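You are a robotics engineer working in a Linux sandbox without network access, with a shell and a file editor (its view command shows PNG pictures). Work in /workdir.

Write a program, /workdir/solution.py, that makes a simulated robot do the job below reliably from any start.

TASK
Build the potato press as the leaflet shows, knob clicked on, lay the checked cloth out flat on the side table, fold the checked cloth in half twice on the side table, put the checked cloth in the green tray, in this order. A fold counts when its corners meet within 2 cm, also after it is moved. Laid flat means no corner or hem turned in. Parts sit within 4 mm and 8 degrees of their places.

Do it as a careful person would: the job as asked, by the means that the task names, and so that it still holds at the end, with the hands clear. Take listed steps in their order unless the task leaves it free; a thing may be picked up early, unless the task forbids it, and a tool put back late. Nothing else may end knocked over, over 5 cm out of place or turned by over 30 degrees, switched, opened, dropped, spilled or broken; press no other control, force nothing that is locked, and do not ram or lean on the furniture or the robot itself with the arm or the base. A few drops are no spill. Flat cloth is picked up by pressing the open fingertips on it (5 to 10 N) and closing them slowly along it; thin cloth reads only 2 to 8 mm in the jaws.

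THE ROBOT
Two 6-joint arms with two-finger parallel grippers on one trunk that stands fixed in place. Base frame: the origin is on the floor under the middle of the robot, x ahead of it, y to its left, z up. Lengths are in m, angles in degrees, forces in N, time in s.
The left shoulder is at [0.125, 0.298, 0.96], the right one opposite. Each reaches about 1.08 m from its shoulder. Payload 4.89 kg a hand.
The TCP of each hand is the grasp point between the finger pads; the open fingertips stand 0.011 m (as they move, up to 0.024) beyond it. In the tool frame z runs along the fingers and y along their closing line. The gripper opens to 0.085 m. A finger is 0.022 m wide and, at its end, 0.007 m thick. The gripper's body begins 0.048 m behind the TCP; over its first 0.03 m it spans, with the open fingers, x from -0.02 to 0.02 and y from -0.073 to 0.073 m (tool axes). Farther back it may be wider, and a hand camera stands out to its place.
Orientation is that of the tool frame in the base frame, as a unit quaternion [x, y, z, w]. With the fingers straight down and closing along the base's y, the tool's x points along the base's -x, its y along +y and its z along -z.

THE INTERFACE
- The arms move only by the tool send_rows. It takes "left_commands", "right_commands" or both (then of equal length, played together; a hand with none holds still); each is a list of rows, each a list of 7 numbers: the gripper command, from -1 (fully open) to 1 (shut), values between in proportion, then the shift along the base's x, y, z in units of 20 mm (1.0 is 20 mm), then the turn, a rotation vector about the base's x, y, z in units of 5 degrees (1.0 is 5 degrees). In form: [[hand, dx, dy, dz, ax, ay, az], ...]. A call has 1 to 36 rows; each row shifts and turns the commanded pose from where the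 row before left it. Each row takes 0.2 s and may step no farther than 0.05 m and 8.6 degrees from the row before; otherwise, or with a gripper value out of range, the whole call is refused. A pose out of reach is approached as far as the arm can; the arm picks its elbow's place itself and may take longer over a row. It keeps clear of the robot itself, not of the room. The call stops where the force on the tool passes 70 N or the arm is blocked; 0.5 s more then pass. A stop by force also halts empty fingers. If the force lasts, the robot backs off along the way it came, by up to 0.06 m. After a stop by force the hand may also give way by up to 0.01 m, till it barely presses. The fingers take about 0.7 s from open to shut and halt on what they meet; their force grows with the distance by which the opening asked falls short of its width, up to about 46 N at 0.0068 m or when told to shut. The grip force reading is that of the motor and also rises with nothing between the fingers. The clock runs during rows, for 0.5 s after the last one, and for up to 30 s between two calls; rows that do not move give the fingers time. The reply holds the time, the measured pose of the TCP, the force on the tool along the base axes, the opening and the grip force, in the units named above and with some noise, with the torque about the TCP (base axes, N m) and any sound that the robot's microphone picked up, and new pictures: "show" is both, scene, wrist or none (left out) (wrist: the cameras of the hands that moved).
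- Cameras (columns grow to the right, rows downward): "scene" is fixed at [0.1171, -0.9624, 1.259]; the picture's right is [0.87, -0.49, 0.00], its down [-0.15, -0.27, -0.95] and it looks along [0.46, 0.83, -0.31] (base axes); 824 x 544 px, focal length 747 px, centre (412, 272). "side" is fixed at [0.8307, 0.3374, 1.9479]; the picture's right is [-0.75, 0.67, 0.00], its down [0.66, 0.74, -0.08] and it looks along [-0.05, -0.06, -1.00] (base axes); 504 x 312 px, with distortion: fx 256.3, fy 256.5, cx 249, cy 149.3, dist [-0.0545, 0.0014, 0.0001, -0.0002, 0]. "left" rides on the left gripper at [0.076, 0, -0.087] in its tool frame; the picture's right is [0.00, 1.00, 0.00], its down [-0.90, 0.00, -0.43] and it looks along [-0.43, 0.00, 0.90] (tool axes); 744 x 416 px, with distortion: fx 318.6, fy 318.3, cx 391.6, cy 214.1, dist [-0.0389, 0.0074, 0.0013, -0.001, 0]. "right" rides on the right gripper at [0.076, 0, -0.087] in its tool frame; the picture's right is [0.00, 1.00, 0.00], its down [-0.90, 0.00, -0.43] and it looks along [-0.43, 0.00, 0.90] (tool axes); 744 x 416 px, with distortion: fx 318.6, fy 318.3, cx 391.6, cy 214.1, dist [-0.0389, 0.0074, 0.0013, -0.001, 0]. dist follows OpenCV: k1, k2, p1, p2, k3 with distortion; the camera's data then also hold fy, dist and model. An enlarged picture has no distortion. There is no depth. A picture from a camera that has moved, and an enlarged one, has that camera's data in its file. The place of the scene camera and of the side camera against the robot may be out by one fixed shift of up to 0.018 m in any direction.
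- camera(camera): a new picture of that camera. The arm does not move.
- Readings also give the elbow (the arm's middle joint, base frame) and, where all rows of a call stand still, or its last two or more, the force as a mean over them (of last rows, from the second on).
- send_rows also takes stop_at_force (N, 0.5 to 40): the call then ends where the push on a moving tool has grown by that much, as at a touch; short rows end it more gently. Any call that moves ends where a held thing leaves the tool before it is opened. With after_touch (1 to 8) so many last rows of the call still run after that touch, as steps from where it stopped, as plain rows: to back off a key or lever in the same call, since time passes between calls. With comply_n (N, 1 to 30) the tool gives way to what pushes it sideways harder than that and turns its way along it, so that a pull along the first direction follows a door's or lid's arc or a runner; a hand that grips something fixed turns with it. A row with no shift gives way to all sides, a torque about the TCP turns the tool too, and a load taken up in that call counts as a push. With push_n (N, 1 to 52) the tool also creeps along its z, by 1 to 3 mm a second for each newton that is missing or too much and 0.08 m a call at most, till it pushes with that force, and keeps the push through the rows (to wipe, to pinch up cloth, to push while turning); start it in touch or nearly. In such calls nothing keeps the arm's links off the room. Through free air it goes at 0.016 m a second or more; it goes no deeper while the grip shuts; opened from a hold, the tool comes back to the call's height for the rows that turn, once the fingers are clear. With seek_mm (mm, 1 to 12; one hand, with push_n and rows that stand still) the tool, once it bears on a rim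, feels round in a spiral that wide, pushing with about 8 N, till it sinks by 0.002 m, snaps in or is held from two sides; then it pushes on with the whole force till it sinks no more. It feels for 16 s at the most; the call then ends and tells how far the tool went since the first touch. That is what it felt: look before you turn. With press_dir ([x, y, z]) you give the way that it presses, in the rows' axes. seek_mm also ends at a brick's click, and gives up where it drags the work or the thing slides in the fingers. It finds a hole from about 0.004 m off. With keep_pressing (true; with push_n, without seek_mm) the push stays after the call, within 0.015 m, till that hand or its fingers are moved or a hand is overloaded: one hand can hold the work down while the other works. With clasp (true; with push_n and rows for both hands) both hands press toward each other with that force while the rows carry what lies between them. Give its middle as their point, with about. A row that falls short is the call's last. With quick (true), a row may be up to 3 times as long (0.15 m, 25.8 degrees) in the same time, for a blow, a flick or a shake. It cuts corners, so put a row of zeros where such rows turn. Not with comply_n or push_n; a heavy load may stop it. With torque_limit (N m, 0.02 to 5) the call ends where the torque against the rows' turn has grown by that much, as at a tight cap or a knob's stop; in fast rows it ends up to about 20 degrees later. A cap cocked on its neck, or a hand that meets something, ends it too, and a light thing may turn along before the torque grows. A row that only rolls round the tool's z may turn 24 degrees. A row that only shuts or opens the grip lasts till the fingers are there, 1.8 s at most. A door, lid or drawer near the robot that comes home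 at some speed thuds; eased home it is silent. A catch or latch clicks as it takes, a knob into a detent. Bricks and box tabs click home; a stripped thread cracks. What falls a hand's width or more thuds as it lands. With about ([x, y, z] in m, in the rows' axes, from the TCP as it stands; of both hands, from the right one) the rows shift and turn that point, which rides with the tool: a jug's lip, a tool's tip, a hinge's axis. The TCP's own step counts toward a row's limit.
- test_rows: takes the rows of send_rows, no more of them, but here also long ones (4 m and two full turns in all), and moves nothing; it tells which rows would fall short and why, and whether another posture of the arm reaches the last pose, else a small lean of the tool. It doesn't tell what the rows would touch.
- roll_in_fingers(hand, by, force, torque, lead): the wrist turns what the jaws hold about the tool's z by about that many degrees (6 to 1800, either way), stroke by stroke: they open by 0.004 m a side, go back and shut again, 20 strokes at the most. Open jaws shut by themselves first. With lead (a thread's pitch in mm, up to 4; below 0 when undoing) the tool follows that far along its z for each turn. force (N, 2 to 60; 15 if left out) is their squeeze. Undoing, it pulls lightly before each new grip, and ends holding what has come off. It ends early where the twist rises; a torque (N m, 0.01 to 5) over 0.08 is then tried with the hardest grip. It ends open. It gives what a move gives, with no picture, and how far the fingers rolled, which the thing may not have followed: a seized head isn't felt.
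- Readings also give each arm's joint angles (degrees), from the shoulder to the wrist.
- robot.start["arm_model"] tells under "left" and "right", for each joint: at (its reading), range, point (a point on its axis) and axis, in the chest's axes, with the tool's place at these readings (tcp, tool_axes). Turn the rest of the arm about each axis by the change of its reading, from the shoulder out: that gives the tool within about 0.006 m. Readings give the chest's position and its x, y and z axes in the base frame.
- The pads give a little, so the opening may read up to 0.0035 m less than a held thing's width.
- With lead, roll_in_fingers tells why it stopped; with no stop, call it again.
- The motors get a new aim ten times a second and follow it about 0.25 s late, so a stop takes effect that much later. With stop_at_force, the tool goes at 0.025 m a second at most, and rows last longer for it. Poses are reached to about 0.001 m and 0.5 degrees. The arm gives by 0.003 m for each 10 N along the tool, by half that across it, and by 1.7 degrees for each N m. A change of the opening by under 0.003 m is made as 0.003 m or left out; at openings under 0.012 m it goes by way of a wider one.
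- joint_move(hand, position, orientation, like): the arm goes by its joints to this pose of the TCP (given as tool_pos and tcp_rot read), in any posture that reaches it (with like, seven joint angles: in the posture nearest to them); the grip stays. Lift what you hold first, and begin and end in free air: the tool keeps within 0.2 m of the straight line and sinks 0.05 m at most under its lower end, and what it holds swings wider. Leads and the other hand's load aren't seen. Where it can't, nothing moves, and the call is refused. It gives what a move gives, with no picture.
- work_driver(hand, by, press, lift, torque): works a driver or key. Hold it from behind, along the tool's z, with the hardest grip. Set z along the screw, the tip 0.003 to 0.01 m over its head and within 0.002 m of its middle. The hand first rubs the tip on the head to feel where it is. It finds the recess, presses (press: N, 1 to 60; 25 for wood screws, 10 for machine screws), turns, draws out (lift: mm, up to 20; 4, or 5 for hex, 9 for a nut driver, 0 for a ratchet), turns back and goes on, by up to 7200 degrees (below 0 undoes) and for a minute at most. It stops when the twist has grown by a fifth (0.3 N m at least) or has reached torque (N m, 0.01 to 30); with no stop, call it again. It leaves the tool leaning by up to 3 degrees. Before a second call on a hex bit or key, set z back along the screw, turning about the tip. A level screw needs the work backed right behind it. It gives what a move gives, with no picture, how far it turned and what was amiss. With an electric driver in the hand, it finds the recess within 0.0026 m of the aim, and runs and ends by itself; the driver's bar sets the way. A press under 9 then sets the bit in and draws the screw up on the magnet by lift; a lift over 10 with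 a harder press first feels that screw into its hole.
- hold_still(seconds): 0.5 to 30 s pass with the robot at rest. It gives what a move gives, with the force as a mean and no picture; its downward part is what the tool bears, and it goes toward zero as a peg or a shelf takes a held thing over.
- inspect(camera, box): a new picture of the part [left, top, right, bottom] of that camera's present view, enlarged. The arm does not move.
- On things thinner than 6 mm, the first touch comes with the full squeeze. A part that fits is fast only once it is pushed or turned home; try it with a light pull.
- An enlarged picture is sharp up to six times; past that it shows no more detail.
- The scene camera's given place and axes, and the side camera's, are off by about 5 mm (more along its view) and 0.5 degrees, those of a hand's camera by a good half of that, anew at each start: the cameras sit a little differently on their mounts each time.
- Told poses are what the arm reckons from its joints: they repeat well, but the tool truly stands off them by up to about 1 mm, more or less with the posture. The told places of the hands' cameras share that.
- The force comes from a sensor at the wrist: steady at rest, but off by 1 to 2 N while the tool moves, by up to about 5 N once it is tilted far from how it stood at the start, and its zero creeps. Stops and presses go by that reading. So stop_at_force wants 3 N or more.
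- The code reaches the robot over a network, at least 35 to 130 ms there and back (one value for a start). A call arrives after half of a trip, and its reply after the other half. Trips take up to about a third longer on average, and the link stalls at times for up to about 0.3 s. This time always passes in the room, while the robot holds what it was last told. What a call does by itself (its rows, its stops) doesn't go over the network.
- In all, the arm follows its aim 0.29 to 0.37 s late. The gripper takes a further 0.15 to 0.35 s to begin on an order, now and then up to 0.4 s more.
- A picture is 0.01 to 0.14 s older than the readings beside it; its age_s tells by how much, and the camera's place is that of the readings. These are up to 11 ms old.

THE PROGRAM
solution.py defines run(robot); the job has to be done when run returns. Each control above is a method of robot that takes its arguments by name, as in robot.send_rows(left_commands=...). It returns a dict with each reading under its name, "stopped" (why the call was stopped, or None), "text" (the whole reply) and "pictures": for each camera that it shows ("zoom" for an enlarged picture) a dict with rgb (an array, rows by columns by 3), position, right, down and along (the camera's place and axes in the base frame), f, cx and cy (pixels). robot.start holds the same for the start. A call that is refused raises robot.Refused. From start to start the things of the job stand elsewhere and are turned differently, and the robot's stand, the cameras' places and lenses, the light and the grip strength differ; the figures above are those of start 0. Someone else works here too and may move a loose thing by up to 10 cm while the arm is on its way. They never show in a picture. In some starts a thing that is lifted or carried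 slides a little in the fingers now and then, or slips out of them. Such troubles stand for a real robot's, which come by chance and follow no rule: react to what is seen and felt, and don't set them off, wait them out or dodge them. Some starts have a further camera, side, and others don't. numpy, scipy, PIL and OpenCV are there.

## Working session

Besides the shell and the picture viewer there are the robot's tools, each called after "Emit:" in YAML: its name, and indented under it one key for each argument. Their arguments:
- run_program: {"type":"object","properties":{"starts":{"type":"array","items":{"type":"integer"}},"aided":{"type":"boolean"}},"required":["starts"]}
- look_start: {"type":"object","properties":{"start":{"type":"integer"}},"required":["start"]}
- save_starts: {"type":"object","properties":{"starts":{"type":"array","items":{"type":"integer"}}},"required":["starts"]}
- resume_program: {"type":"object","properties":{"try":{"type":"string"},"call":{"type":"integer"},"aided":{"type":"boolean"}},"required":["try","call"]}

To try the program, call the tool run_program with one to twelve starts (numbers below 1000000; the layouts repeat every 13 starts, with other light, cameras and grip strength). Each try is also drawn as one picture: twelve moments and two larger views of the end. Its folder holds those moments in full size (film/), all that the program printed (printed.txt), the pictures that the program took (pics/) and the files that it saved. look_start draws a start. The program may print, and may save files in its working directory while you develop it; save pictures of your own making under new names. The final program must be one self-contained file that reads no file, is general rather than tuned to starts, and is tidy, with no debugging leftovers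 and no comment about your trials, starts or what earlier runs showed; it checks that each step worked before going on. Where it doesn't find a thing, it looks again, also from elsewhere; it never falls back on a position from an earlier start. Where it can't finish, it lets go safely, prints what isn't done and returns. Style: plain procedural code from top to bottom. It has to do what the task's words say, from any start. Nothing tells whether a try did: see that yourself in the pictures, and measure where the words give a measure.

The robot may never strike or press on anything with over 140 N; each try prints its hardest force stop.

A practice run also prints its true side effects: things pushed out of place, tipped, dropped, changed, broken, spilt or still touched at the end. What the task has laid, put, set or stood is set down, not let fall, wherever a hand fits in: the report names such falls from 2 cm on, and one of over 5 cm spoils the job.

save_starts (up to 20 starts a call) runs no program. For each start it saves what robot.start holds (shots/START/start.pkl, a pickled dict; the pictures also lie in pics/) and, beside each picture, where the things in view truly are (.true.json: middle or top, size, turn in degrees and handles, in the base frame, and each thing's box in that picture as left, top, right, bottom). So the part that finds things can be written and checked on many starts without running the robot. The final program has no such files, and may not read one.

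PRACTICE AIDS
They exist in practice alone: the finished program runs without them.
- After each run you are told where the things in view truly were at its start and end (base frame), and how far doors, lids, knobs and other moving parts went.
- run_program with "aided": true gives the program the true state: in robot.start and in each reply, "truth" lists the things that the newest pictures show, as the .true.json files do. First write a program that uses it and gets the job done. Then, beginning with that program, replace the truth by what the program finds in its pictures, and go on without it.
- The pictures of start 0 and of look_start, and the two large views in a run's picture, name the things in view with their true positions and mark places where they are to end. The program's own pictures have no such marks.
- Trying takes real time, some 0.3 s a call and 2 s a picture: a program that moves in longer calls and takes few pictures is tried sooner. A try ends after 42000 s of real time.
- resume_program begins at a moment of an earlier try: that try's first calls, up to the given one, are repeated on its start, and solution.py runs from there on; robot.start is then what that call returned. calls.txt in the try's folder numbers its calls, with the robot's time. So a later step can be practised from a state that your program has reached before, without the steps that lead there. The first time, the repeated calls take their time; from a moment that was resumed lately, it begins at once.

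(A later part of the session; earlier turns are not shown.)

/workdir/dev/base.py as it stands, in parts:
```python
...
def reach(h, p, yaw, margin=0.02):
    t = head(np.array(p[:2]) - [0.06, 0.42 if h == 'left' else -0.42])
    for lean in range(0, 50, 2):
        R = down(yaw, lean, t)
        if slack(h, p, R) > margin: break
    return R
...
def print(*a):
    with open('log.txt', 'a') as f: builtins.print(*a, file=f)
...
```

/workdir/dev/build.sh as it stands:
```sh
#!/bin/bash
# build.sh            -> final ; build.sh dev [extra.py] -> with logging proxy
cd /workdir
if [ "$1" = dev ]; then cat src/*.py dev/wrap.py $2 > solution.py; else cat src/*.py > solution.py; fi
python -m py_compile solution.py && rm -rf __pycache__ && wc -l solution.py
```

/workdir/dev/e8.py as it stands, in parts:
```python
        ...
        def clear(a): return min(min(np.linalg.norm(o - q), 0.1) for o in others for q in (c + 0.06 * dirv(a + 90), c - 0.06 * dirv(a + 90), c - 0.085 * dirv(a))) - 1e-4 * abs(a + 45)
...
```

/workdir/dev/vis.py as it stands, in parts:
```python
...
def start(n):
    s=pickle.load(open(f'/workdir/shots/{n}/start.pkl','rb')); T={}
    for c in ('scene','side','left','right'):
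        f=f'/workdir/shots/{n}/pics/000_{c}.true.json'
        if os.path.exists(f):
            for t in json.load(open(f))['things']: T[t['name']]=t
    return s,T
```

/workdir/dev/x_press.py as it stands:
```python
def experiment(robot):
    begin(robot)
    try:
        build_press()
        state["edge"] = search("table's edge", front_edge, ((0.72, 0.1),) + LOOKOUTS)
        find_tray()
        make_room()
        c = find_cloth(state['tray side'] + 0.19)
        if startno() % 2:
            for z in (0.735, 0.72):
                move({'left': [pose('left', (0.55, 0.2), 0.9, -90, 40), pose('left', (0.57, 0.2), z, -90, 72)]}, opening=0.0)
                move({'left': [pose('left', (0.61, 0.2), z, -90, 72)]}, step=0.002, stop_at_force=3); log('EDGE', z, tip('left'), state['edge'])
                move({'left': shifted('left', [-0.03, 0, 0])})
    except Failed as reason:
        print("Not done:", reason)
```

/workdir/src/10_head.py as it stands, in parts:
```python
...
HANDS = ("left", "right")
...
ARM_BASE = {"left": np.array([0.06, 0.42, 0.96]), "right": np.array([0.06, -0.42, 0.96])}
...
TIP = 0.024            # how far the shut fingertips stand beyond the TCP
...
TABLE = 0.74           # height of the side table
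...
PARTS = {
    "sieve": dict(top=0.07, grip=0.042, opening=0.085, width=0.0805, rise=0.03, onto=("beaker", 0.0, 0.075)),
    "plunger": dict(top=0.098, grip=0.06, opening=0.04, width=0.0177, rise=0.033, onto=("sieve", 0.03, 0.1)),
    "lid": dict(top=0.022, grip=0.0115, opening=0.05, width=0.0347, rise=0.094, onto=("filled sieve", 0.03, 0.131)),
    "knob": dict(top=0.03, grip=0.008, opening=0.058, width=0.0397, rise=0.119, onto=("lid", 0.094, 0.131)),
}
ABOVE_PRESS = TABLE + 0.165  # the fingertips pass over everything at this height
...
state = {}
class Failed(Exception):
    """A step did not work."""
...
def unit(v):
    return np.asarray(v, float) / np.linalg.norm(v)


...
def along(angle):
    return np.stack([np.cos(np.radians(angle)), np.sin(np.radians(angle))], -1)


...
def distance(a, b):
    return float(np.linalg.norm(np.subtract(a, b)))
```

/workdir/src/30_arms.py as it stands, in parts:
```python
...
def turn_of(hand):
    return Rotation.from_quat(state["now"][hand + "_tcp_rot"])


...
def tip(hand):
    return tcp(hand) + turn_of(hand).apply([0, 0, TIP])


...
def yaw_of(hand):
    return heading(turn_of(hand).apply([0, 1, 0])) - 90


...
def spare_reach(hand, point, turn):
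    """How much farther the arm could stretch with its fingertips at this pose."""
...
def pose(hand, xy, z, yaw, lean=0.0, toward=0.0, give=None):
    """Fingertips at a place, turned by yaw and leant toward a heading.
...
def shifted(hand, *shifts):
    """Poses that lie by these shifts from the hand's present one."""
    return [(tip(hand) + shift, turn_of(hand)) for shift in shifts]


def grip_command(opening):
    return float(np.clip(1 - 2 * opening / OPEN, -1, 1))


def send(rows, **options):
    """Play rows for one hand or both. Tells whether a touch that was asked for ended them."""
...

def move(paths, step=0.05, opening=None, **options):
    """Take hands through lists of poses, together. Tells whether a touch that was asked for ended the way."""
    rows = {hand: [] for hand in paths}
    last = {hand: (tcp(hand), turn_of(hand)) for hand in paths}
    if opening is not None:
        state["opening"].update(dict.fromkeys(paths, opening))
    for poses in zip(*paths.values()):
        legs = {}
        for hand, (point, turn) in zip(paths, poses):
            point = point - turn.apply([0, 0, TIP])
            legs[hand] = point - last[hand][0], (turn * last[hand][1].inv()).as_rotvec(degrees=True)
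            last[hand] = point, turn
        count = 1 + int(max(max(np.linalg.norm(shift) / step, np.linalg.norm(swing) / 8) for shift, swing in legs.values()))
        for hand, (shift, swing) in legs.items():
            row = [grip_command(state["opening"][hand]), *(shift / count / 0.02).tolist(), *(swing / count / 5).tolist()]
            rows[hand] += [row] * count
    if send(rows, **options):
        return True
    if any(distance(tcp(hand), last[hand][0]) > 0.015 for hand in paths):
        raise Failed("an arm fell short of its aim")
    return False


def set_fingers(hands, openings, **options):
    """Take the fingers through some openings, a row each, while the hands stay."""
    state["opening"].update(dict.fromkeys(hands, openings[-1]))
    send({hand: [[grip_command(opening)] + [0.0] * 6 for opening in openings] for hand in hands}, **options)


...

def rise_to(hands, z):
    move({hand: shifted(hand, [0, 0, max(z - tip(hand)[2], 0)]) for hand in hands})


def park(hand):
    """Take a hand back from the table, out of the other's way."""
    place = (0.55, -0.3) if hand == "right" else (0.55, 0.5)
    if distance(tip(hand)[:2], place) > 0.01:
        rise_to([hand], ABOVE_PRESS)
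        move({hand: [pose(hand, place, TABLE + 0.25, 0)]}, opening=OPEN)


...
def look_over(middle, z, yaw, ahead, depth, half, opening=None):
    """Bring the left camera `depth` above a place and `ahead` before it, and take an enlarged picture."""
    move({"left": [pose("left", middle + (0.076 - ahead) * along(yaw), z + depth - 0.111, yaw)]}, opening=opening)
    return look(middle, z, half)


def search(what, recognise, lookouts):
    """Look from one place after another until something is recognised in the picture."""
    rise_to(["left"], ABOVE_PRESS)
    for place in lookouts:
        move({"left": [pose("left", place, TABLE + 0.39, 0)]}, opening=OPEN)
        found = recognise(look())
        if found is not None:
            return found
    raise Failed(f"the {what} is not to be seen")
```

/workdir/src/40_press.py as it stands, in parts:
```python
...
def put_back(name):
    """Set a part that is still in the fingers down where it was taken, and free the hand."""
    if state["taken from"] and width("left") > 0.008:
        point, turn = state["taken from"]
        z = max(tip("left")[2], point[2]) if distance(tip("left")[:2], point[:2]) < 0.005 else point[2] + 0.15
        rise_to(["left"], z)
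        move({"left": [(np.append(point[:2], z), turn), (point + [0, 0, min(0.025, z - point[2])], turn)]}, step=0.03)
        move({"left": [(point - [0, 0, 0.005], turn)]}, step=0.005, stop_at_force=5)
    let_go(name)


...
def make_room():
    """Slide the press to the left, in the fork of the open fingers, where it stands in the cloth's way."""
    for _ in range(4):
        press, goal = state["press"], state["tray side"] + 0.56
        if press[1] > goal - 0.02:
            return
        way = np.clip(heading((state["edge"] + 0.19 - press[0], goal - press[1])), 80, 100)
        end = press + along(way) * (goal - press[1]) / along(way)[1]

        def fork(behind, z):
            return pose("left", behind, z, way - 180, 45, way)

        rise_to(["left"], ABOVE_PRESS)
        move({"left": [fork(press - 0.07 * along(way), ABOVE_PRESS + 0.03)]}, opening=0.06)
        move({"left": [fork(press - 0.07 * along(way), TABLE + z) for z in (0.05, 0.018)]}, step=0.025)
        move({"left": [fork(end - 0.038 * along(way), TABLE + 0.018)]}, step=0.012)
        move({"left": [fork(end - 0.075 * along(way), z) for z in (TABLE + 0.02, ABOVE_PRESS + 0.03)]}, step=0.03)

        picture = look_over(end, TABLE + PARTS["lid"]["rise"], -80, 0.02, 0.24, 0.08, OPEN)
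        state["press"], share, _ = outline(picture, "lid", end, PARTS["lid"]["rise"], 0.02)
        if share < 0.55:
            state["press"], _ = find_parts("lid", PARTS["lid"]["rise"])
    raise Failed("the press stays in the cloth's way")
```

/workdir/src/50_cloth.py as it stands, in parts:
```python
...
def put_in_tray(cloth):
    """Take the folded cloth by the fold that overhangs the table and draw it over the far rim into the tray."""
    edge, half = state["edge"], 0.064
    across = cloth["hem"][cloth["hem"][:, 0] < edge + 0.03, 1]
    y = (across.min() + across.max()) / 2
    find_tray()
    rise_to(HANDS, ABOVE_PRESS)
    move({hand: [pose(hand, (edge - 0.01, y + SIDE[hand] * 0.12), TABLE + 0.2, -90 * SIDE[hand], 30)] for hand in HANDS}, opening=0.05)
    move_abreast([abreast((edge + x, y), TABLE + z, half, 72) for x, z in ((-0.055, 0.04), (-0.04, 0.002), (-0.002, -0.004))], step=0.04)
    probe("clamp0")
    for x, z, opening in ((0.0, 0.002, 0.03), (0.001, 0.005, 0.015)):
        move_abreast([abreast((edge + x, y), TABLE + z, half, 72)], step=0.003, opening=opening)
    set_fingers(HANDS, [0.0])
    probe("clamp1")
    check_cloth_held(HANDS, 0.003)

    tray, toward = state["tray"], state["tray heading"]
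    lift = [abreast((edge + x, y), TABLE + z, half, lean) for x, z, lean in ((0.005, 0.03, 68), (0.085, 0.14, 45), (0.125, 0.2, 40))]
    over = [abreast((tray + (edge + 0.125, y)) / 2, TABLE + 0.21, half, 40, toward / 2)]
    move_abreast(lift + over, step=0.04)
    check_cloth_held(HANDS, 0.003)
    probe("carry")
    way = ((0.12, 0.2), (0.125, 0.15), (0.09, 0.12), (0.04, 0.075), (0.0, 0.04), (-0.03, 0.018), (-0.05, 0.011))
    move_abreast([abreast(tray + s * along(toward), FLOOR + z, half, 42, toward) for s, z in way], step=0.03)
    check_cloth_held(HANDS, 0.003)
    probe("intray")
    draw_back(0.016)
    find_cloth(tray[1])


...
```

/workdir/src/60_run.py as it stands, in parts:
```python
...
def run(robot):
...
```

```bash
cd /workdir; wc -l src/*; cat > dev/mock2.py <<'EOF'
"""dry run of the whole program: kinematics only, perception patched"""
import sys, pickle, json, numpy as np, os, glob
sys.path.insert(0,'/workdir/dev')
from vis import start
exec(''.join(open(f).read() for f in sorted(glob.glob('/workdir/src/*.py'))))
class Robot:
    class Refused(Exception): pass
    def __init__(s, n):
        s.start, s.T = start(n); s.r = dict(s.start, stopped=None, text='snap'); s.calls = 0; s.worst = {}
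    def send_rows(s, left_commands=None, right_commands=None, **kw):
        r = s.r = dict(s.r, stopped=None); s.calls += 1
        f = sys._getframe(1); who = []
        while f: who.append(f.f_code.co_name); f = f.f_back
        who = [w for w in who if w not in ('send', 'move', 'move_abreast', 'set_fingers')]
        if left_commands and right_commands: assert len(left_commands) == len(right_commands)
        for h, rows in (('left', left_commands), ('right', right_commands)):
            if not rows: continue
            assert 1 <= len(rows) <= 36; json.dumps(rows)
            p = np.array(r[h + '_tool_pos']); R = Rotation.from_quat(r[h + '_tcp_rot'])
            for w in rows:
                assert -1 <= w[0] <= 1 and np.linalg.norm(w[1:4]) * .02 <= .05 + 1e-9 and np.linalg.norm(w[4:]) * 5 <= 8.6, w
                p = p + np.array(w[1:4]) * .02; R = Rotation.from_rotvec(np.array(w[4:]) * 5, degrees=True) * R
                sl = spare_reach(h, p + R.apply([0, 0, TIP]), R); lean = np.degrees(np.arccos(min(1, -R.apply([0, 0, 1])[2])))
                k = (who[0], h[0]); o = s.worst.get(k, (1, 0)); s.worst[k] = (min(o[0], sl), max(o[1], lean))
            if who[0] == 'put_on' and 'stop_at_force' in kw: p[2] += 0.008; r['stopped'] = 'asked'
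            r[h + '_tool_pos'] = p.tolist(); r[h + '_tcp_rot'] = R.as_quat().tolist()
            held = PARTS[s.part]['width'] if 'build_press' in who else 0.004
            r[h + '_grip_width'] = max(held, (1 - rows[-1][0]) * .0425)
        r['clock'] += 0.5 + 0.2 * len(left_commands or right_commands)
        return r
    def camera(s, camera): return dict(s.r, pictures={camera: s.start['pictures'][camera]})
    def inspect(s, camera, box):
        assert box[0] < box[2] and box[1] < box[3], box; json.dumps(box)
        return dict(s.r, pictures={'zoom': s.start['pictures'][camera]})
NM=dict(beaker='press beaker',sieve='press sieve',plunger='press plunger',lid='guide lid',knob='press knob')
def spot(p, name, rise=0, near=None):
    if rise == 0 and name in PARTS and sys._getframe(1).f_code.co_name == 'recognise': R.part = name
    return np.array(R.T[NM.get(name, 'press beaker') if rise == 0 else 'press beaker']['centre'][:2]), 1
def outline(p, name, m, rise=0, search=0): return np.array(m), 1, None
def mount_error(v, m): return np.zeros(6), 0
def front_edge(p): return 0.594
def tray_in(p): t = R.T['cloth tray']; return np.array(t['top'][:2]), t['yaw']
def poly(P):
    P = np.array(P); hem = np.concatenate([np.linspace(a, b, 300) for a, b in zip(P, np.roll(P, -1, 0))])
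    return dict(hem=hem, cover=np.full(len(hem), .25), area=cv2.contourArea(P.astype(np.float32)), middle=P.mean(0))
def box(x, y, a, b): return poly([(x, y), (x, y + b), (x + a, y + b), (x + a, y)])
def cloth_in(p, z=0):
    f = sys._getframe(1); who = []
    while f: who.append(f.f_code.co_name); f = f.f_back
    s = state['tray side']
    if 'fold_once' in who: return box(0.615, s + 0.04, 0.34, 0.17)
    if 'fold_again' in who: return box(0.575, s + 0.055, 0.168, 0.17)
    if 'put_in_tray' in who: return box(*(state['tray'] - 0.085), 0.17, 0.17)
    R.looks += 1
    if R.looks <= 2:
        C = np.array(R.T['checked cloth']['own_corners'])[:, :2]
        if distance(C[0], C[3]) < 0.18: C[3] += 0.11 * along(70)
        return poly(C)
    return box(0.617, s + 0.022, 0.333, 0.333)
for n in (map(int, sys.argv[1:]) if sys.argv[1:] else range(13)):
    R = Robot(n); R.looks = 0; R.part = 'lid'; state.clear(); run(R)
    print(n, 'calls', R.calls, 't %.0f' % R.r['clock'], 'side %.3f' % state['tray side'], 'hd', state['tray heading'], ' '.join('%s.%s:%d/%d' % (k[0], k[1], v[0] * 1000, v[1]) for k, v in R.worst.items() if v[0] < 0.004 or (v[1] > 3 and k[0] in ('take', 'put_on', 'aim_at_press', 'pinch', 'look_over'))))
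EOF
python dev/mock2.py
```

```text
   76 src/10_head.py
  131 src/20_vision.py
   89 src/25_flat_vision.py
  150 src/30_arms.py
  202 src/40_press.py
  259 src/50_cloth.py
   22 src/60_run.py
  929 total
0 calls 164 t 273 side -0.033 hd 32.0 rise_to.r:0/70 rise_to.l:-1/70 look_over.l:17/37 make_room.l:-8/45 pinch.l:14/3 pinch.r:14/15 put_in_tray.l:-13/85
1 calls 158 t 260 side -0.033 hd 25.0 rise_to.r:0/70 rise_to.l:-1/70 pinch.l:11/5 pinch.r:13/24
2 calls 164 t 274 side -0.026 hd 19.0 rise_to.r:-1/70 rise_to.l:-7/70 look_over.l:56/37 pinch.l:11/3 pinch.r:12/28
3 calls 164 t 275 side -0.007 hd -27.0 rise_to.r:-1/70 rise_to.l:-10/70 look_over.l:15/37 pinch.r:14/21
4 calls 164 t 277 side 0.063 hd -7.0 rise_to.r:0/70 rise_to.l:-5/70 look_over.l:15/37 pinch.r:12/13
5 calls 164 t 275 side 0.013 hd -9.0 rise_to.r:-1/70 rise_to.l:-2/70 look_over.l:34/37 pinch.r:14/5
6 calls 164 t 272 side 0.029 hd 25.0 rise_to.r:0/70 rise_to.l:-6/70 look_over.l:28/37 pinch.r:14/13
7 calls 164 t 277 side 0.063 hd -14.0 rise_to.l:-5/70 look_over.l:18/37 make_room.l:-8/45 pinch.r:12/11
8 calls 164 t 276 side -0.020 hd -26.0 rise_to.r:-4/70 rise_to.l:-5/70 look_over.l:20/37 make_room.l:-6/45 pinch.l:12/3 pinch.r:12/18 put_in_tray.l:-66/101
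9 calls 164 t 274 side 0.038 hd -4.0 rise_to.r:3/70 rise_to.l:-3/70 look_over.l:18/37 make_room.l:-5/45 pinch.r:10/3
10 calls 164 t 275 side 0.041 hd -9.0 rise_to.r:1/70 rise_to.l:-2/70 look_over.l:20/37 make_room.l:-9/44 pinch.r:12/19
11 calls 164 t 279 side 0.046 hd -30.0 rise_to.r:0/70 rise_to.l:-10/70 look_over.l:22/38 pinch.r:13/12
12 calls 156 t 252 side 0.030 hd 21.0 rise_to.r:0/70 rise_to.l:-6/70 look_over.l:52/37 make_room.l:-6/45
```

```bash
cd /workdir; python - <<'EOF'
s=open('/workdir/src/30_arms.py').read()
a=s.index('def move(paths'); b=s.index('def set_fingers')
s=s[:a]+'''def drawn_in(hand, point, turn):
    """A place on the way, drawn toward the arm's base if it is out of reach."""
    missing = max(0.004 - spare_reach(hand, point, turn), 0)
    return point - missing * np.append(unit((point - ARM_BASE[hand])[:2]), 0)


def move(paths, step=0.04, opening=None, **options):
    """Take hands through lists of poses, together. Tells whether a touch that was asked for ended the way."""
    if opening is not None:
        state["opening"].update(dict.fromkeys(paths, opening))
    tracks = {hand: [(tip(hand), turn_of(hand))] for hand in paths}
    for goals in zip(*paths.values()):
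        starts = [track[-1] for track in tracks.values()]
        shifts = [goal[0] - start[0] for start, goal in zip(starts, goals)]
        swings = [(goal[1] * start[1].inv()).as_rotvec() for start, goal in zip(starts, goals)]
        count = 1 + int(max(np.linalg.norm(shifts, axis=1).max() / step, np.linalg.norm(swings, axis=1).max() / np.radians(8)))
        for hand, start, shift, swing in zip(paths, starts, shifts, swings):
            for share in np.arange(1, count + 1) / count:
                turn = Rotation.from_rotvec(share * swing) * start[1]
                tracks[hand].append((drawn_in(hand, start[0] + share * shift, turn), turn))
    rows = {hand: [] for hand in paths}
    for hand, track in tracks.items():
        for (point, turn), (next_point, next_turn) in zip(track, track[1:]):
            shift = next_point - point - next_turn.apply([0, 0, TIP]) + turn.apply([0, 0, TIP])
            swing = (next_turn * turn.inv()).as_rotvec(degrees=True)
            rows[hand].append([grip_command(state["opening"][hand]), *(shift / 0.02).tolist(), *(swing / 5).tolist()])
    if send(rows, **options):
        return True
    if any(distance(tip(hand), path[-1][0]) > 0.015 for hand, path in paths.items()):
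        raise Failed("an arm fell short of its aim")
    return False


'''+s[b:]
s=s.replace('''def rise_to(hands, z):
    move({hand: shifted(hand, [0, 0, max(z - tip(hand)[2], 0)]) for hand in hands})
''','''def rise(hands):
    """Raise empty hands till they pass over everything."""
    low = [hand for hand in hands if tip(hand)[2] < ABOVE_PRESS - 0.005]
    if low:
        move({hand: [pose(hand, tip(hand)[:2], ABOVE_PRESS, yaw_of(hand))] for hand in low})
''').replace('rise_to([hand], ABOVE_PRESS)','rise([hand])').replace('rise_to(["left"], ABOVE_PRESS)','rise(["left"])')
s=s.replace('def rise(hands)','def raise_hands(hands)').replace('rise([hand])','raise_hands([hand])').replace('rise(["left"])','raise_hands(["left"])')
open('/workdir/src/30_arms.py','w').write(s)
s=open('/workdir/src/40_press.py').read()
s=s.replace('rise_to(["left"], ABOVE_PRESS)','raise_hands(["left"])')
s=s.replace('''        z = max(tip("left")[2], point[2]) if distance(tip("left")[:2], point[:2]) < 0.005 else point[2] + 0.15
        rise_to(["left"], z)
        move({"left": [(np.append(point[:2], z), turn), (point + [0, 0, min(0.025, z - point[2])], turn)]}, step=0.03)
''','''        if distance(tip("left"), point) > 0.025:
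            above = point + [0, 0, 0.15]
            move({"left": shifted("left", [0, 0, above[2] - tip("left")[2]]) + [(above, turn), (point + [0, 0, 0.025], turn)]}, step=0.03)
''')
s=s.replace('''        picture = look_over(end, TABLE''','''        move({"left": [pose("left", end - 0.075 * along(way), ABOVE_PRESS + 0.03, -80)]})
        picture = look_over(end, TABLE''')
open('/workdir/src/40_press.py','w').write(s)
s=open('/workdir/src/50_cloth.py').read()
s=s.replace('    rise_to(HANDS, ABOVE_PRESS)\n','    raise_hands(HANDS)\n')
open('/workdir/src/50_cloth.py','w').write(s)
EOF
python dev/mock2.py 2>&1 | cut -c1-220; dev/build.sh dev dev/x_press.py
```

```text
0 calls 150 t 278 side -0.033 hd 32.0 make_room.l:2/45 pinch.l:14/3 pinch.r:14/15 put_in_tray.l:3/85
1 calls 144 t 265 side -0.033 hd 25.0 pinch.l:11/5 pinch.r:13/24
2 calls 150 t 278 side -0.026 hd 19.0 pinch.l:11/3 pinch.r:12/28
3 calls 150 t 280 side -0.007 hd -27.0 pinch.r:14/22
4 calls 150 t 282 side 0.063 hd -7.0 pinch.r:12/13
5 calls 150 t 280 side 0.013 hd -9.0 pinch.r:14/5
6 calls 150 t 278 side 0.029 hd 25.0 pinch.r:14/13
7 calls 150 t 283 side 0.063 hd -14.0 look_over.l:18/3 make_room.l:2/45 pinch.r:12/11
8 calls 150 t 280 side -0.020 hd -26.0 make_room.l:2/45 pinch.l:12/3 pinch.r:12/17 put_in_tray.l:2/101
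9 calls 150 t 279 side 0.038 hd -4.0 make_room.l:2/45 pinch.r:10/3
10 calls 150 t 280 side 0.041 hd -9.0 look_over.l:20/4 make_room.l:2/45 pinch.r:12/19
11 calls 150 t 285 side 0.046 hd -30.0 pinch.r:13/11
12 calls 142 t 253 side 0.030 hd 21.0 make_room.l:2/45
1032 solution.py
```

Emit:
run_program:
  starts: [52,53,54,55,56,57,58,59,60,61,62,63]
  aided: true

```text
start 52: the program ran to its end; ended at 167 s after 116 calls; force stops 0; side effects: none; picture: runs/013_start52/film.png
truly, at the start (base frame, m): press beaker middle [0.871, 0.436, 0.777], turned 27.0 degrees; press sieve middle [0.883, 0.665, 0.775], turned -50.0 degrees; press plunger middle [0.741, 0.639, 0.789], turned 76.0 degrees; guide lid middle [0.746, 0.454, 0.751], turned -90.0 degrees; press knob middle [0.671, 0.362, 0.755], turned -75.0 degrees; checked cloth middle [0.858, 0.165, 0.759], its own corners [[0.773, 0.204, 0.749], [0.833, 0.106, 0.741], [0.955, 0.112, 0.741], [0.897, 0.312, 0.741]], 28% lying open; side table top [0.895, 0.2, 0.74], turned -90.0 degrees; cloth tray top [0.909, -0.182, 0.744], turned -58.0 degrees
truly, at the end (base frame, m): press beaker middle [0.871, 0.436, 0.777], turned 27.0 degrees; press sieve middle [0.873, 0.436, 0.805], turned -85.0 degrees; press plunger middle [0.874, 0.437, 0.822], turned 41.0 degrees; guide lid middle [0.875, 0.436, 0.845], turned -168.0 degrees; press knob middle [0.874, 0.437, 0.873], turned -110.0 degrees; checked cloth middle [0.858, 0.165, 0.759], its own corners [[0.773, 0.204, 0.749], [0.833, 0.106, 0.741], [0.955, 0.112, 0.741], [0.897, 0.312, 0.741]], 28% lying open; side table top [0.895, 0.2, 0.74], turned -90.0 degrees; cloth tray top [0.909, -0.182, 0.744], turned -58.0 degrees; potato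 press leaflet middle [1.078, 0.602, 0.873], turned -89.0 degrees
truly, parts that move: door lever turns from 0 (shut) to 40 (open) degrees: -0 at the start, -0 to -0 on the way, -0 at the end
Not done: the knob is not where it was

start 53: the program ran to its end; ended at 224 s after 145 calls; force stops 0; side effects: none; picture: runs/013_start53/film.png
truly, at the start (base frame, m): press beaker middle [0.868, 0.509, 0.777], turned 35.0 degrees; press sieve middle [0.884, 0.684, 0.775], turned -173.0 degrees; press plunger middle [0.764, 0.662, 0.789], turned 48.0 degrees; guide lid middle [0.738, 0.516, 0.751], turned -85.0 degrees; press knob middle [0.851, 0.386, 0.755], turned 57.0 degrees; checked cloth middle [0.905, 0.207, 0.76], its own corners [[0.807, 0.223, 0.75], [0.872, 0.164, 0.741], [0.994, 0.139, 0.741], [0.984, 0.364, 0.747]], 32% lying open; side table top [0.895, 0.2, 0.74], turned -90.0 degrees; cloth tray top [0.868, -0.178, 0.744], turned -65.0 degrees
truly, at the end (base frame, m): press beaker middle [0.868, 0.509, 0.777], turned 35.0 degrees; press sieve middle [0.867, 0.509, 0.805], turned -163.0 degrees; press plunger middle [0.866, 0.508, 0.822], turned 12.0 degrees; guide lid middle [0.866, 0.507, 0.845], turned -120.0 degrees; press knob middle [0.866, 0.508, 0.873], turned -68.0 degrees; checked cloth middle [0.905, 0.207, 0.76], its own corners [[0.807, 0.223, 0.75], [0.872, 0.164, 0.741], [0.994, 0.139, 0.741], [0.984, 0.364, 0.747]], 32% lying open; side table top [0.895, 0.2, 0.74], turned -90.0 degrees; cloth tray top [0.868, -0.178, 0.744], turned -65.0 degrees; potato press leaflet middle [1.073, 0.608, 0.873], turned -88.0 degrees; green tray middle [0.868, -0.178, 0.752], turned -65.0 degrees
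Not done: the knob is not where it was

start 54: the program ran to its end; ended at 168 s after 116 calls; force stops 0; side effects: none; picture: runs/013_start54/film.png
truly, at the start (base frame, m): press beaker middle [0.781, 0.367, 0.777], turned -83.0 degrees; press sieve middle [0.876, 0.505, 0.775], turned -29.0 degrees; press plunger middle [0.739, 0.72, 0.789], turned -128.0 degrees; guide lid middle [0.718, 0.555, 0.751], turned -119.0 degrees; press knob middle [0.642, 0.39, 0.755], turned -62.0 degrees; checked cloth middle [0.922, 0.186, 0.76], its own corners [[0.837, 0.208, 0.761], [0.894, 0.136, 0.741], [1.01, 0.121, 0.741], [0.974, 0.35, 0.741]], 29% lying open; side table top [0.895, 0.2, 0.74], turned -90.0 degrees; cloth tray top [0.865, -0.165, 0.744], turned -71.0 degrees; door lever middle [0.489, 0.972, 1.021], turned to -0.0 degrees (shut 0.0, open 40.0); green tray middle [0.865, -0.165, 0.752], turned -71.0 degrees
truly, at the end (base frame, m): press beaker middle [0.781, 0.367, 0.777], turned -83.0 degrees; press sieve middle [0.781, 0.366, 0.805], turned -65.0 degrees; press plunger middle [0.782, 0.367, 0.822], turned -162.0 degrees; guide lid middle [0.782, 0.366, 0.845], turned -154.0 degrees; press knob middle [0.782, 0.367, 0.873], turned -97.0 degrees; checked cloth middle [0.922, 0.186, 0.76], its own corners [[0.837, 0.208, 0.761], [0.894, 0.136, 0.741], [1.01, 0.121, 0.741], [0.974, 0.35, 0.741]], 29% lying open; side table top [0.895, 0.2, 0.74], turned -90.0 degrees; cloth tray top [0.865, -0.165, 0.744], turned -71.0 degrees; potato press leaflet middle [1.084, 0.605, 0.873], turned -90.0 degrees; green tray middle [0.865, -0.165, 0.752], turned -71.0 degrees
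truly, parts that move: door lever turns from 0 (shut) to 40 (open) degrees: -0 at the start, -0 to -0 on the way, -0 at the end
Not done: the knob is not where it was

start 55: the program ran to its end; ended at 167 s after 116 calls; force stops 0; side effects: none; picture: runs/013_start55/film.png
truly, at the start (base frame, m): press beaker middle [0.817, 0.53, 0.777], turned 169.0 degrees; press sieve middle [0.876, 0.699, 0.775], turned 37.0 degrees; press plunger middle [0.726, 0.694, 0.789], turned 96.0 degrees; guide lid middle [0.646, 0.539, 0.751], turned -51.0 degrees; press knob middle [0.812, 0.414, 0.755], turned -63.0 degrees; checked cloth middle [0.887, 0.206, 0.762], its own corners [[0.796, 0.22, 0.749], [0.854, 0.148, 0.741], [0.96, 0.128, 0.741], [0.965, 0.355, 0.762]], 29% lying open; side table top [0.895, 0.2, 0.74], turned -90.0 degrees; cloth tray top [0.848, -0.153, 0.744], turned -117.0 degrees
truly, at the end (base frame, m): press beaker middle [0.817, 0.53, 0.777], turned 169.0 degrees; press sieve middle [0.818, 0.529, 0.805], turned 1.0 degrees; press plunger middle [0.818, 0.531, 0.822], turned 62.0 degrees; guide lid middle [0.817, 0.53, 0.845], turned -86.0 degrees; press knob middle [0.818, 0.531, 0.873], turned 157.0 degrees; checked cloth middle [0.887, 0.206, 0.762], its own corners [[0.796, 0.22, 0.749], [0.854, 0.148, 0.741], [0.96, 0.128, 0.741], [0.965, 0.355, 0.762]], 29% lying open; side table top [0.895, 0.2, 0.74], turned -90.0 degrees; cloth tray top [0.848, -0.153, 0.744], turned -117.0 degrees; potato press leaflet middle [1.077, 0.595, 0.873], turned -92.0 degrees; green tray middle [0.848, -0.153, 0.752], turned -117.0 degrees
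truly, parts that move: door lever turns from 0 (shut) to 40 (open) degrees: -0 at the start, -0 to -0 on the way, -0 at the end
Not done: the knob is not where it was

start 56: the program ran to its end; ended at 166 s after 116 calls; force stops 0; side effects: none; picture: runs/013_start56/film.png
truly, at the start (base frame, m): press beaker middle [0.765, 0.409, 0.777], turned 36.0 degrees; press sieve middle [0.895, 0.638, 0.775], turned -49.0 degrees; press plunger middle [0.773, 0.607, 0.789], turned 89.0 degrees; guide lid middle [0.663, 0.624, 0.751], turned -162.0 degrees; press knob middle [0.652, 0.451, 0.755], turned 24.0 degrees; checked cloth middle [0.819, 0.182, 0.76], its own corners [[0.744, 0.226, 0.741], [0.78, 0.135, 0.741], [0.916, 0.113, 0.741], [0.9, 0.333, 0.741]], 31% lying open; side table top [0.895, 0.2, 0.74], turned -90.0 degrees; cloth tray top [0.889, -0.061, 0.744], turned -97.0 degrees
truly, at the end (base frame, m): press beaker middle [0.766, 0.409, 0.777], turned 36.0 degrees; press sieve middle [0.766, 0.411, 0.805], turned -99.0 degrees; press plunger middle [0.767, 0.411, 0.822], turned 69.0 degrees; guide lid middle [0.766, 0.411, 0.845], turned 164.0 degrees; press knob middle [0.767, 0.411, 0.873], turned -12.0 degrees; checked cloth middle [0.819, 0.182, 0.76], its own corners [[0.744, 0.226, 0.741], [0.78, 0.135, 0.741], [0.916, 0.113, 0.741], [0.9, 0.333, 0.741]], 31% lying open; side table top [0.895, 0.2, 0.74], turned -90.0 degrees; cloth tray top [0.889, -0.061, 0.744], turned -97.0 degrees; potato press leaflet middle [1.084, 0.605, 0.873], turned -90.0 degrees
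truly, parts that move: door lever turns from 0 (shut) to 40 (open) degrees: -0 at the start, -0 to -0 on the way, -0 at the end
Not done: the knob is not where it was

start 57: the program ran to its end; ended at 164 s after 116 calls; force stops 0; side effects: none; picture: runs/013_start57/film.png
truly, at the start (base frame, m): press beaker middle [0.765, 0.416, 0.777], turned -2.0 degrees; press sieve middle [0.872, 0.634, 0.775], turned -108.0 degrees; press plunger middle [0.683, 0.685, 0.789], turned -19.0 degrees; guide lid middle [0.737, 0.556, 0.751], turned -87.0 degrees; press knob middle [0.665, 0.354, 0.755], turned -13.0 degrees; checked cloth middle [0.857, 0.148, 0.759], its own corners [[0.764, 0.157, 0.75], [0.812, 0.087, 0.741], [0.938, 0.07, 0.741], [0.903, 0.309, 0.741]], 28% lying open; side table top [0.895, 0.2, 0.74], turned -90.0 degrees; cloth tray top [0.894, -0.114, 0.744], turned -99.0 degrees; door lever middle [0.489, 0.972, 1.021], turned to -0.0 degrees (shut 0.0, open 40.0)
truly, at the end (base frame, m): press beaker middle [0.765, 0.416, 0.777], turned -2.0 degrees; press sieve middle [0.764, 0.416, 0.805], turned -143.0 degrees; press plunger middle [0.763, 0.414, 0.822], turned -55.0 degrees; guide lid middle [0.763, 0.415, 0.845], turned -123.0 degrees; press knob middle [0.763, 0.414, 0.873], turned -108.0 degrees; checked cloth middle [0.857, 0.148, 0.759], its own corners [[0.764, 0.157, 0.75], [0.812, 0.087, 0.741], [0.938, 0.07, 0.741], [0.903, 0.309, 0.741]], 28% lying open; side table top [0.895, 0.2, 0.74], turned -90.0 degrees; cloth tray top [0.894, -0.114, 0.744], turned -99.0 degrees; potato press leaflet middle [1.073, 0.53, 0.873], turned -90.0 degrees
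truly, parts that move: door lever turns from 0 (shut) to 40 (open) degrees: -0 at the start, -0 to -0 on the way, -0 at the end
Not done: the knob is not where it was

start 58: the program ran to its end; ended at 158 s after 116 calls; force stops 0; side effects: none; picture: runs/013_start58/film.png
truly, at the start (base frame, m): press beaker middle [0.797, 0.457, 0.777], turned -80.0 degrees; press sieve middle [0.877, 0.641, 0.775], turned -85.0 degrees; press plunger middle [0.697, 0.701, 0.789], turned 137.0 degrees; guide lid middle [0.657, 0.551, 0.751], turned -46.0 degrees; press knob middle [0.67, 0.332, 0.755], turned -8.0 degrees; checked cloth middle [0.827, 0.215, 0.76], its own corners [[0.733, 0.242, 0.746], [0.798, 0.165, 0.741], [0.935, 0.163, 0.741], [0.826, 0.347, 0.741]], 27% lying open; side table top [0.895, 0.25, 0.74], turned -90.0 degrees; cloth tray top [0.792, -0.116, 0.744], turned -65.0 degrees; green tray middle [0.792, -0.116, 0.752], turned -65.0 degrees
truly, at the end (base frame, m): press beaker middle [0.797, 0.457, 0.777], turned -80.0 degrees; press sieve middle [0.797, 0.457, 0.805], turned -120.0 degrees; press plunger middle [0.798, 0.458, 0.822], turned 102.0 degrees; guide lid middle [0.798, 0.457, 0.845], turned -81.0 degrees; press knob middle [0.798, 0.458, 0.873], turned -43.0 degrees; checked cloth middle [0.827, 0.215, 0.76], its own corners [[0.733, 0.242, 0.746], [0.798, 0.165, 0.741], [0.935, 0.163, 0.741], [0.826, 0.347, 0.741]], 27% lying open; side table top [0.895, 0.25, 0.74], turned -90.0 degrees; cloth tray top [0.792, -0.116, 0.744], turned -65.0 degrees; potato press leaflet middle [1.084, 0.655, 0.873], turned -90.0 degrees; green tray middle [0.792, -0.116, 0.752], turned -65.0 degrees
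truly, parts that move: door lever turns from 0 (shut) to 40 (open) degrees: -0 at the start, -0 to -0 on the way, -0 at the end
Not done: the knob is not where it was

start 59: the program ran to its end; ended at 175 s after 116 calls; force stops 0; side effects: none; picture: runs/013_start59/film.png
truly, at the start (base frame, m): press beaker middle [0.867, 0.447, 0.777], turned -80.0 degrees; press sieve middle [0.904, 0.587, 0.775], turned -84.0 degrees; press plunger middle [0.79, 0.657, 0.789], turned -11.0 degrees; guide lid middle [0.74, 0.393, 0.751], turned 11.0 degrees; press knob middle [0.657, 0.511, 0.755], turned 64.0 degrees; checked cloth middle [0.847, 0.15, 0.765], its own corners [[0.778, 0.184, 0.741], [0.834, 0.091, 0.741], [0.926, 0.085, 0.741], [0.846, 0.266, 0.764]], 18% lying open; cloth tray top [0.826, -0.07, 0.744], turned -104.0 degrees; green tray middle [0.826, -0.07, 0.752], turned -104.0 degrees
truly, at the end (base frame, m): press beaker middle [0.867, 0.447, 0.777], turned -80.0 degrees; press sieve middle [0.868, 0.446, 0.805], turned -89.0 degrees; press plunger middle [0.869, 0.446, 0.822], turned -46.0 degrees; guide lid middle [0.868, 0.446, 0.845], turned -69.0 degrees; press knob middle [0.869, 0.446, 0.873], turned 29.0 degrees; checked cloth middle [0.847, 0.15, 0.765], its own corners [[0.778, 0.184, 0.741], [0.834, 0.091, 0.741], [0.926, 0.085, 0.741], [0.846, 0.266, 0.764]], 18% lying open; cloth tray top [0.826, -0.07, 0.744], turned -104.0 degrees; potato press leaflet middle [1.084, 0.605, 0.873], turned -90.0 degrees; green tray middle [0.826, -0.07, 0.752], turned -104.0 degrees
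truly, parts that move: door lever turns from 0 (shut) to 40 (open) degrees: -0 at the start, -0 to -0 on the way, -0 at the end
Not done: the knob is not where it was

start 60: the program ran to its end; ended at 201 s after 136 calls; force stops 0; side effects: none; picture: runs/013_start60/film.png
truly, at the start (base frame, m): press beaker middle [0.9, 0.451, 0.777], turned -45.0 degrees; press sieve middle [0.899, 0.63, 0.775], turned -164.0 degrees; press plunger middle [0.696, 0.642, 0.789], turned 173.0 degrees; guide lid middle [0.69, 0.423, 0.751], turned 70.0 degrees; press knob middle [0.789, 0.468, 0.755], turned 10.0 degrees; checked cloth middle [0.861, 0.169, 0.761], its own corners [[0.777, 0.214, 0.752], [0.827, 0.123, 0.741], [0.923, 0.07, 0.741], [0.964, 0.299, 0.741]], 30% lying open; side table top [0.895, 0.2, 0.74], turned -90.0 degrees; cloth tray top [0.858, -0.164, 0.744], turned -116.0 degrees; green tray middle [0.858, -0.164, 0.752], turned -116.0 degrees
truly, at the end (base frame, m): press beaker middle [0.9, 0.451, 0.777], turned -45.0 degrees; press sieve middle [0.901, 0.451, 0.805], turned 161.0 degrees; press plunger middle [0.902, 0.451, 0.822], turned 137.0 degrees; guide lid middle [0.902, 0.45, 0.845], turned -25.0 degrees; press knob middle [0.902, 0.451, 0.873], turned -40.0 degrees; checked cloth middle [0.861, 0.169, 0.761], its own corners [[0.777, 0.214, 0.752], [0.827, 0.123, 0.741], [0.923, 0.07, 0.741], [0.964, 0.299, 0.741]], 30% lying open; side table top [0.895, 0.2, 0.74], turned -90.0 degrees; cloth tray top [0.858, -0.164, 0.744], turned -116.0 degrees; potato press leaflet middle [1.084, 0.605, 0.873], turned -90.0 degrees; green tray middle [0.858, -0.164, 0.752], turned -116.0 degrees
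truly, parts that move: door lever turns from 0 (shut) to 40 (open) degrees: -0 at the start, -0 to -0 on the way, -0 at the end
Not done: the knob is not where it was

start 61: the program ran to its end; ended at 202 s after 136 calls; force stops 0; side effects: none; picture: runs/013_start61/film.png
truly, at the start (base frame, m): press beaker middle [0.878, 0.494, 0.777], turned -58.0 degrees; press sieve middle [0.882, 0.663, 0.775], turned -1.0 degrees; press plunger middle [0.745, 0.585, 0.789], turned -90.0 degrees; guide lid middle [0.708, 0.346, 0.751], turned 179.0 degrees; press knob middle [0.666, 0.676, 0.755], turned -113.0 degrees; checked cloth middle [0.828, 0.141, 0.762], its own corners [[0.738, 0.175, 0.748], [0.795, 0.091, 0.741], [0.908, 0.054, 0.741], [0.908, 0.291, 0.741]], 31% lying open; side table top [0.895, 0.2, 0.74], turned -90.0 degrees; cloth tray top [0.839, -0.081, 0.744], turned -94.0 degrees
truly, at the end (base frame, m): press beaker middle [0.878, 0.494, 0.777], turned -58.0 degrees; press sieve middle [0.88, 0.493, 0.805], turned -36.0 degrees; press plunger middle [0.881, 0.494, 0.822], turned -170.0 degrees; guide lid middle [0.88, 0.494, 0.845], turned 144.0 degrees; press knob middle [0.881, 0.494, 0.873], turned -148.0 degrees; checked cloth middle [0.828, 0.141, 0.762], its own corners [[0.738, 0.175, 0.748], [0.795, 0.091, 0.741], [0.908, 0.054, 0.741], [0.908, 0.291, 0.741]], 31% lying open; side table top [0.895, 0.2, 0.74], turned -90.0 degrees; cloth tray top [0.839, -0.081, 0.744], turned -94.0 degrees; potato press leaflet middle [1.074, 0.603, 0.873], turned -91.0 degrees
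truly, parts that move: door lever turns from 0 (shut) to 40 (open) degrees: -0 at the start, -0 to -0 on the way, -0 at the end
Not done: the knob is not where it was

start 62: the program ran to its end; ended at 166 s after 116 calls; force stops 0; side effects: none; picture: runs/013_start62/film.png
truly, at the start (base frame, m): press beaker middle [0.886, 0.443, 0.777], turned -88.0 degrees; press sieve middle [0.908, 0.598, 0.775], turned -135.0 degrees; press plunger middle [0.775, 0.543, 0.789], turned -99.0 degrees; guide lid middle [0.714, 0.41, 0.751], turned -15.0 degrees; press knob middle [0.659, 0.645, 0.755], turned -79.0 degrees; checked cloth middle [0.907, 0.173, 0.76], its own corners [[0.811, 0.186, 0.741], [0.896, 0.116, 0.741], [1.013, 0.124, 0.741], [0.911, 0.348, 0.741]], 35% lying open; side table top [0.895, 0.2, 0.74], turned -90.0 degrees; cloth tray top [0.891, -0.086, 0.744], turned -99.0 degrees; green tray middle [0.891, -0.086, 0.752], turned -99.0 degrees
truly, at the end (base frame, m): press beaker middle [0.886, 0.443, 0.777], turned -88.0 degrees; press sieve middle [0.887, 0.442, 0.805], turned 175.0 degrees; press plunger middle [0.887, 0.441, 0.822], turned -104.0 degrees; guide lid middle [0.887, 0.441, 0.845], turned -50.0 degrees; press knob middle [0.887, 0.441, 0.873], turned -114.0 degrees; checked cloth middle [0.907, 0.173, 0.76], its own corners [[0.811, 0.186, 0.741], [0.896, 0.116, 0.741], [1.013, 0.124, 0.741], [0.911, 0.348, 0.741]], 35% lying open; side table top [0.895, 0.2, 0.74], turned -90.0 degrees; cloth tray top [0.891, -0.086, 0.744], turned -99.0 degrees; potato press leaflet middle [1.084, 0.605, 0.873], turned -90.0 degrees
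truly, parts that move: door lever turns from 0 (shut) to 40 (open) degrees: -0 at the start, -0 to -0 on the way, -0 at the end
Not done: the knob is not where it was

start 63: the program ran to its end; ended at 205 s after 136 calls; force stops 0; side effects: none; picture: runs/013_start63/film.png
truly, at the start (base frame, m): press beaker middle [0.678, 0.304, 0.777], turned 115.0 degrees; press sieve middle [0.896, 0.579, 0.775], turned 109.0 degrees; press plunger middle [0.685, 0.686, 0.789], turned -166.0 degrees; guide lid middle [0.745, 0.504, 0.751], turned -92.0 degrees; press knob middle [0.765, 0.403, 0.755], turned -91.0 degrees; checked cloth middle [0.868, 0.136, 0.762], its own corners [[0.776, 0.176, 0.741], [0.844, 0.078, 0.741], [0.947, 0.069, 0.741], [0.885, 0.293, 0.741]], 30% lying open; side table top [0.895, 0.2, 0.74], turned -90.0 degrees; cloth tray top [0.838, -0.102, 0.744], turned -120.0 degrees; green tray middle [0.838, -0.102, 0.752], turned -120.0 degrees
truly, at the end (base frame, m): press beaker middle [0.678, 0.304, 0.777], turned 115.0 degrees; press sieve middle [0.68, 0.304, 0.805], turned 74.0 degrees; press plunger middle [0.681, 0.304, 0.822], turned 159.0 degrees; guide lid middle [0.681, 0.304, 0.845], turned -97.0 degrees; press knob middle [0.681, 0.304, 0.873], turned -89.0 degrees; checked cloth middle [0.868, 0.136, 0.762], its own corners [[0.776, 0.176, 0.741], [0.844, 0.078, 0.741], [0.947, 0.069, 0.741], [0.885, 0.293, 0.741]], 30% lying open; side table top [0.895, 0.2, 0.74], turned -90.0 degrees; cloth tray top [0.838, -0.102, 0.744], turned -120.0 degrees; green tray middle [0.838, -0.102, 0.752], turned -120.0 degrees
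truly, parts that move: door lever turns from 0 (shut) to 40 (open) degrees: -0 at the start, -0 to -0 on the way, -0 at the end
Not done: the knob is not where it was
```

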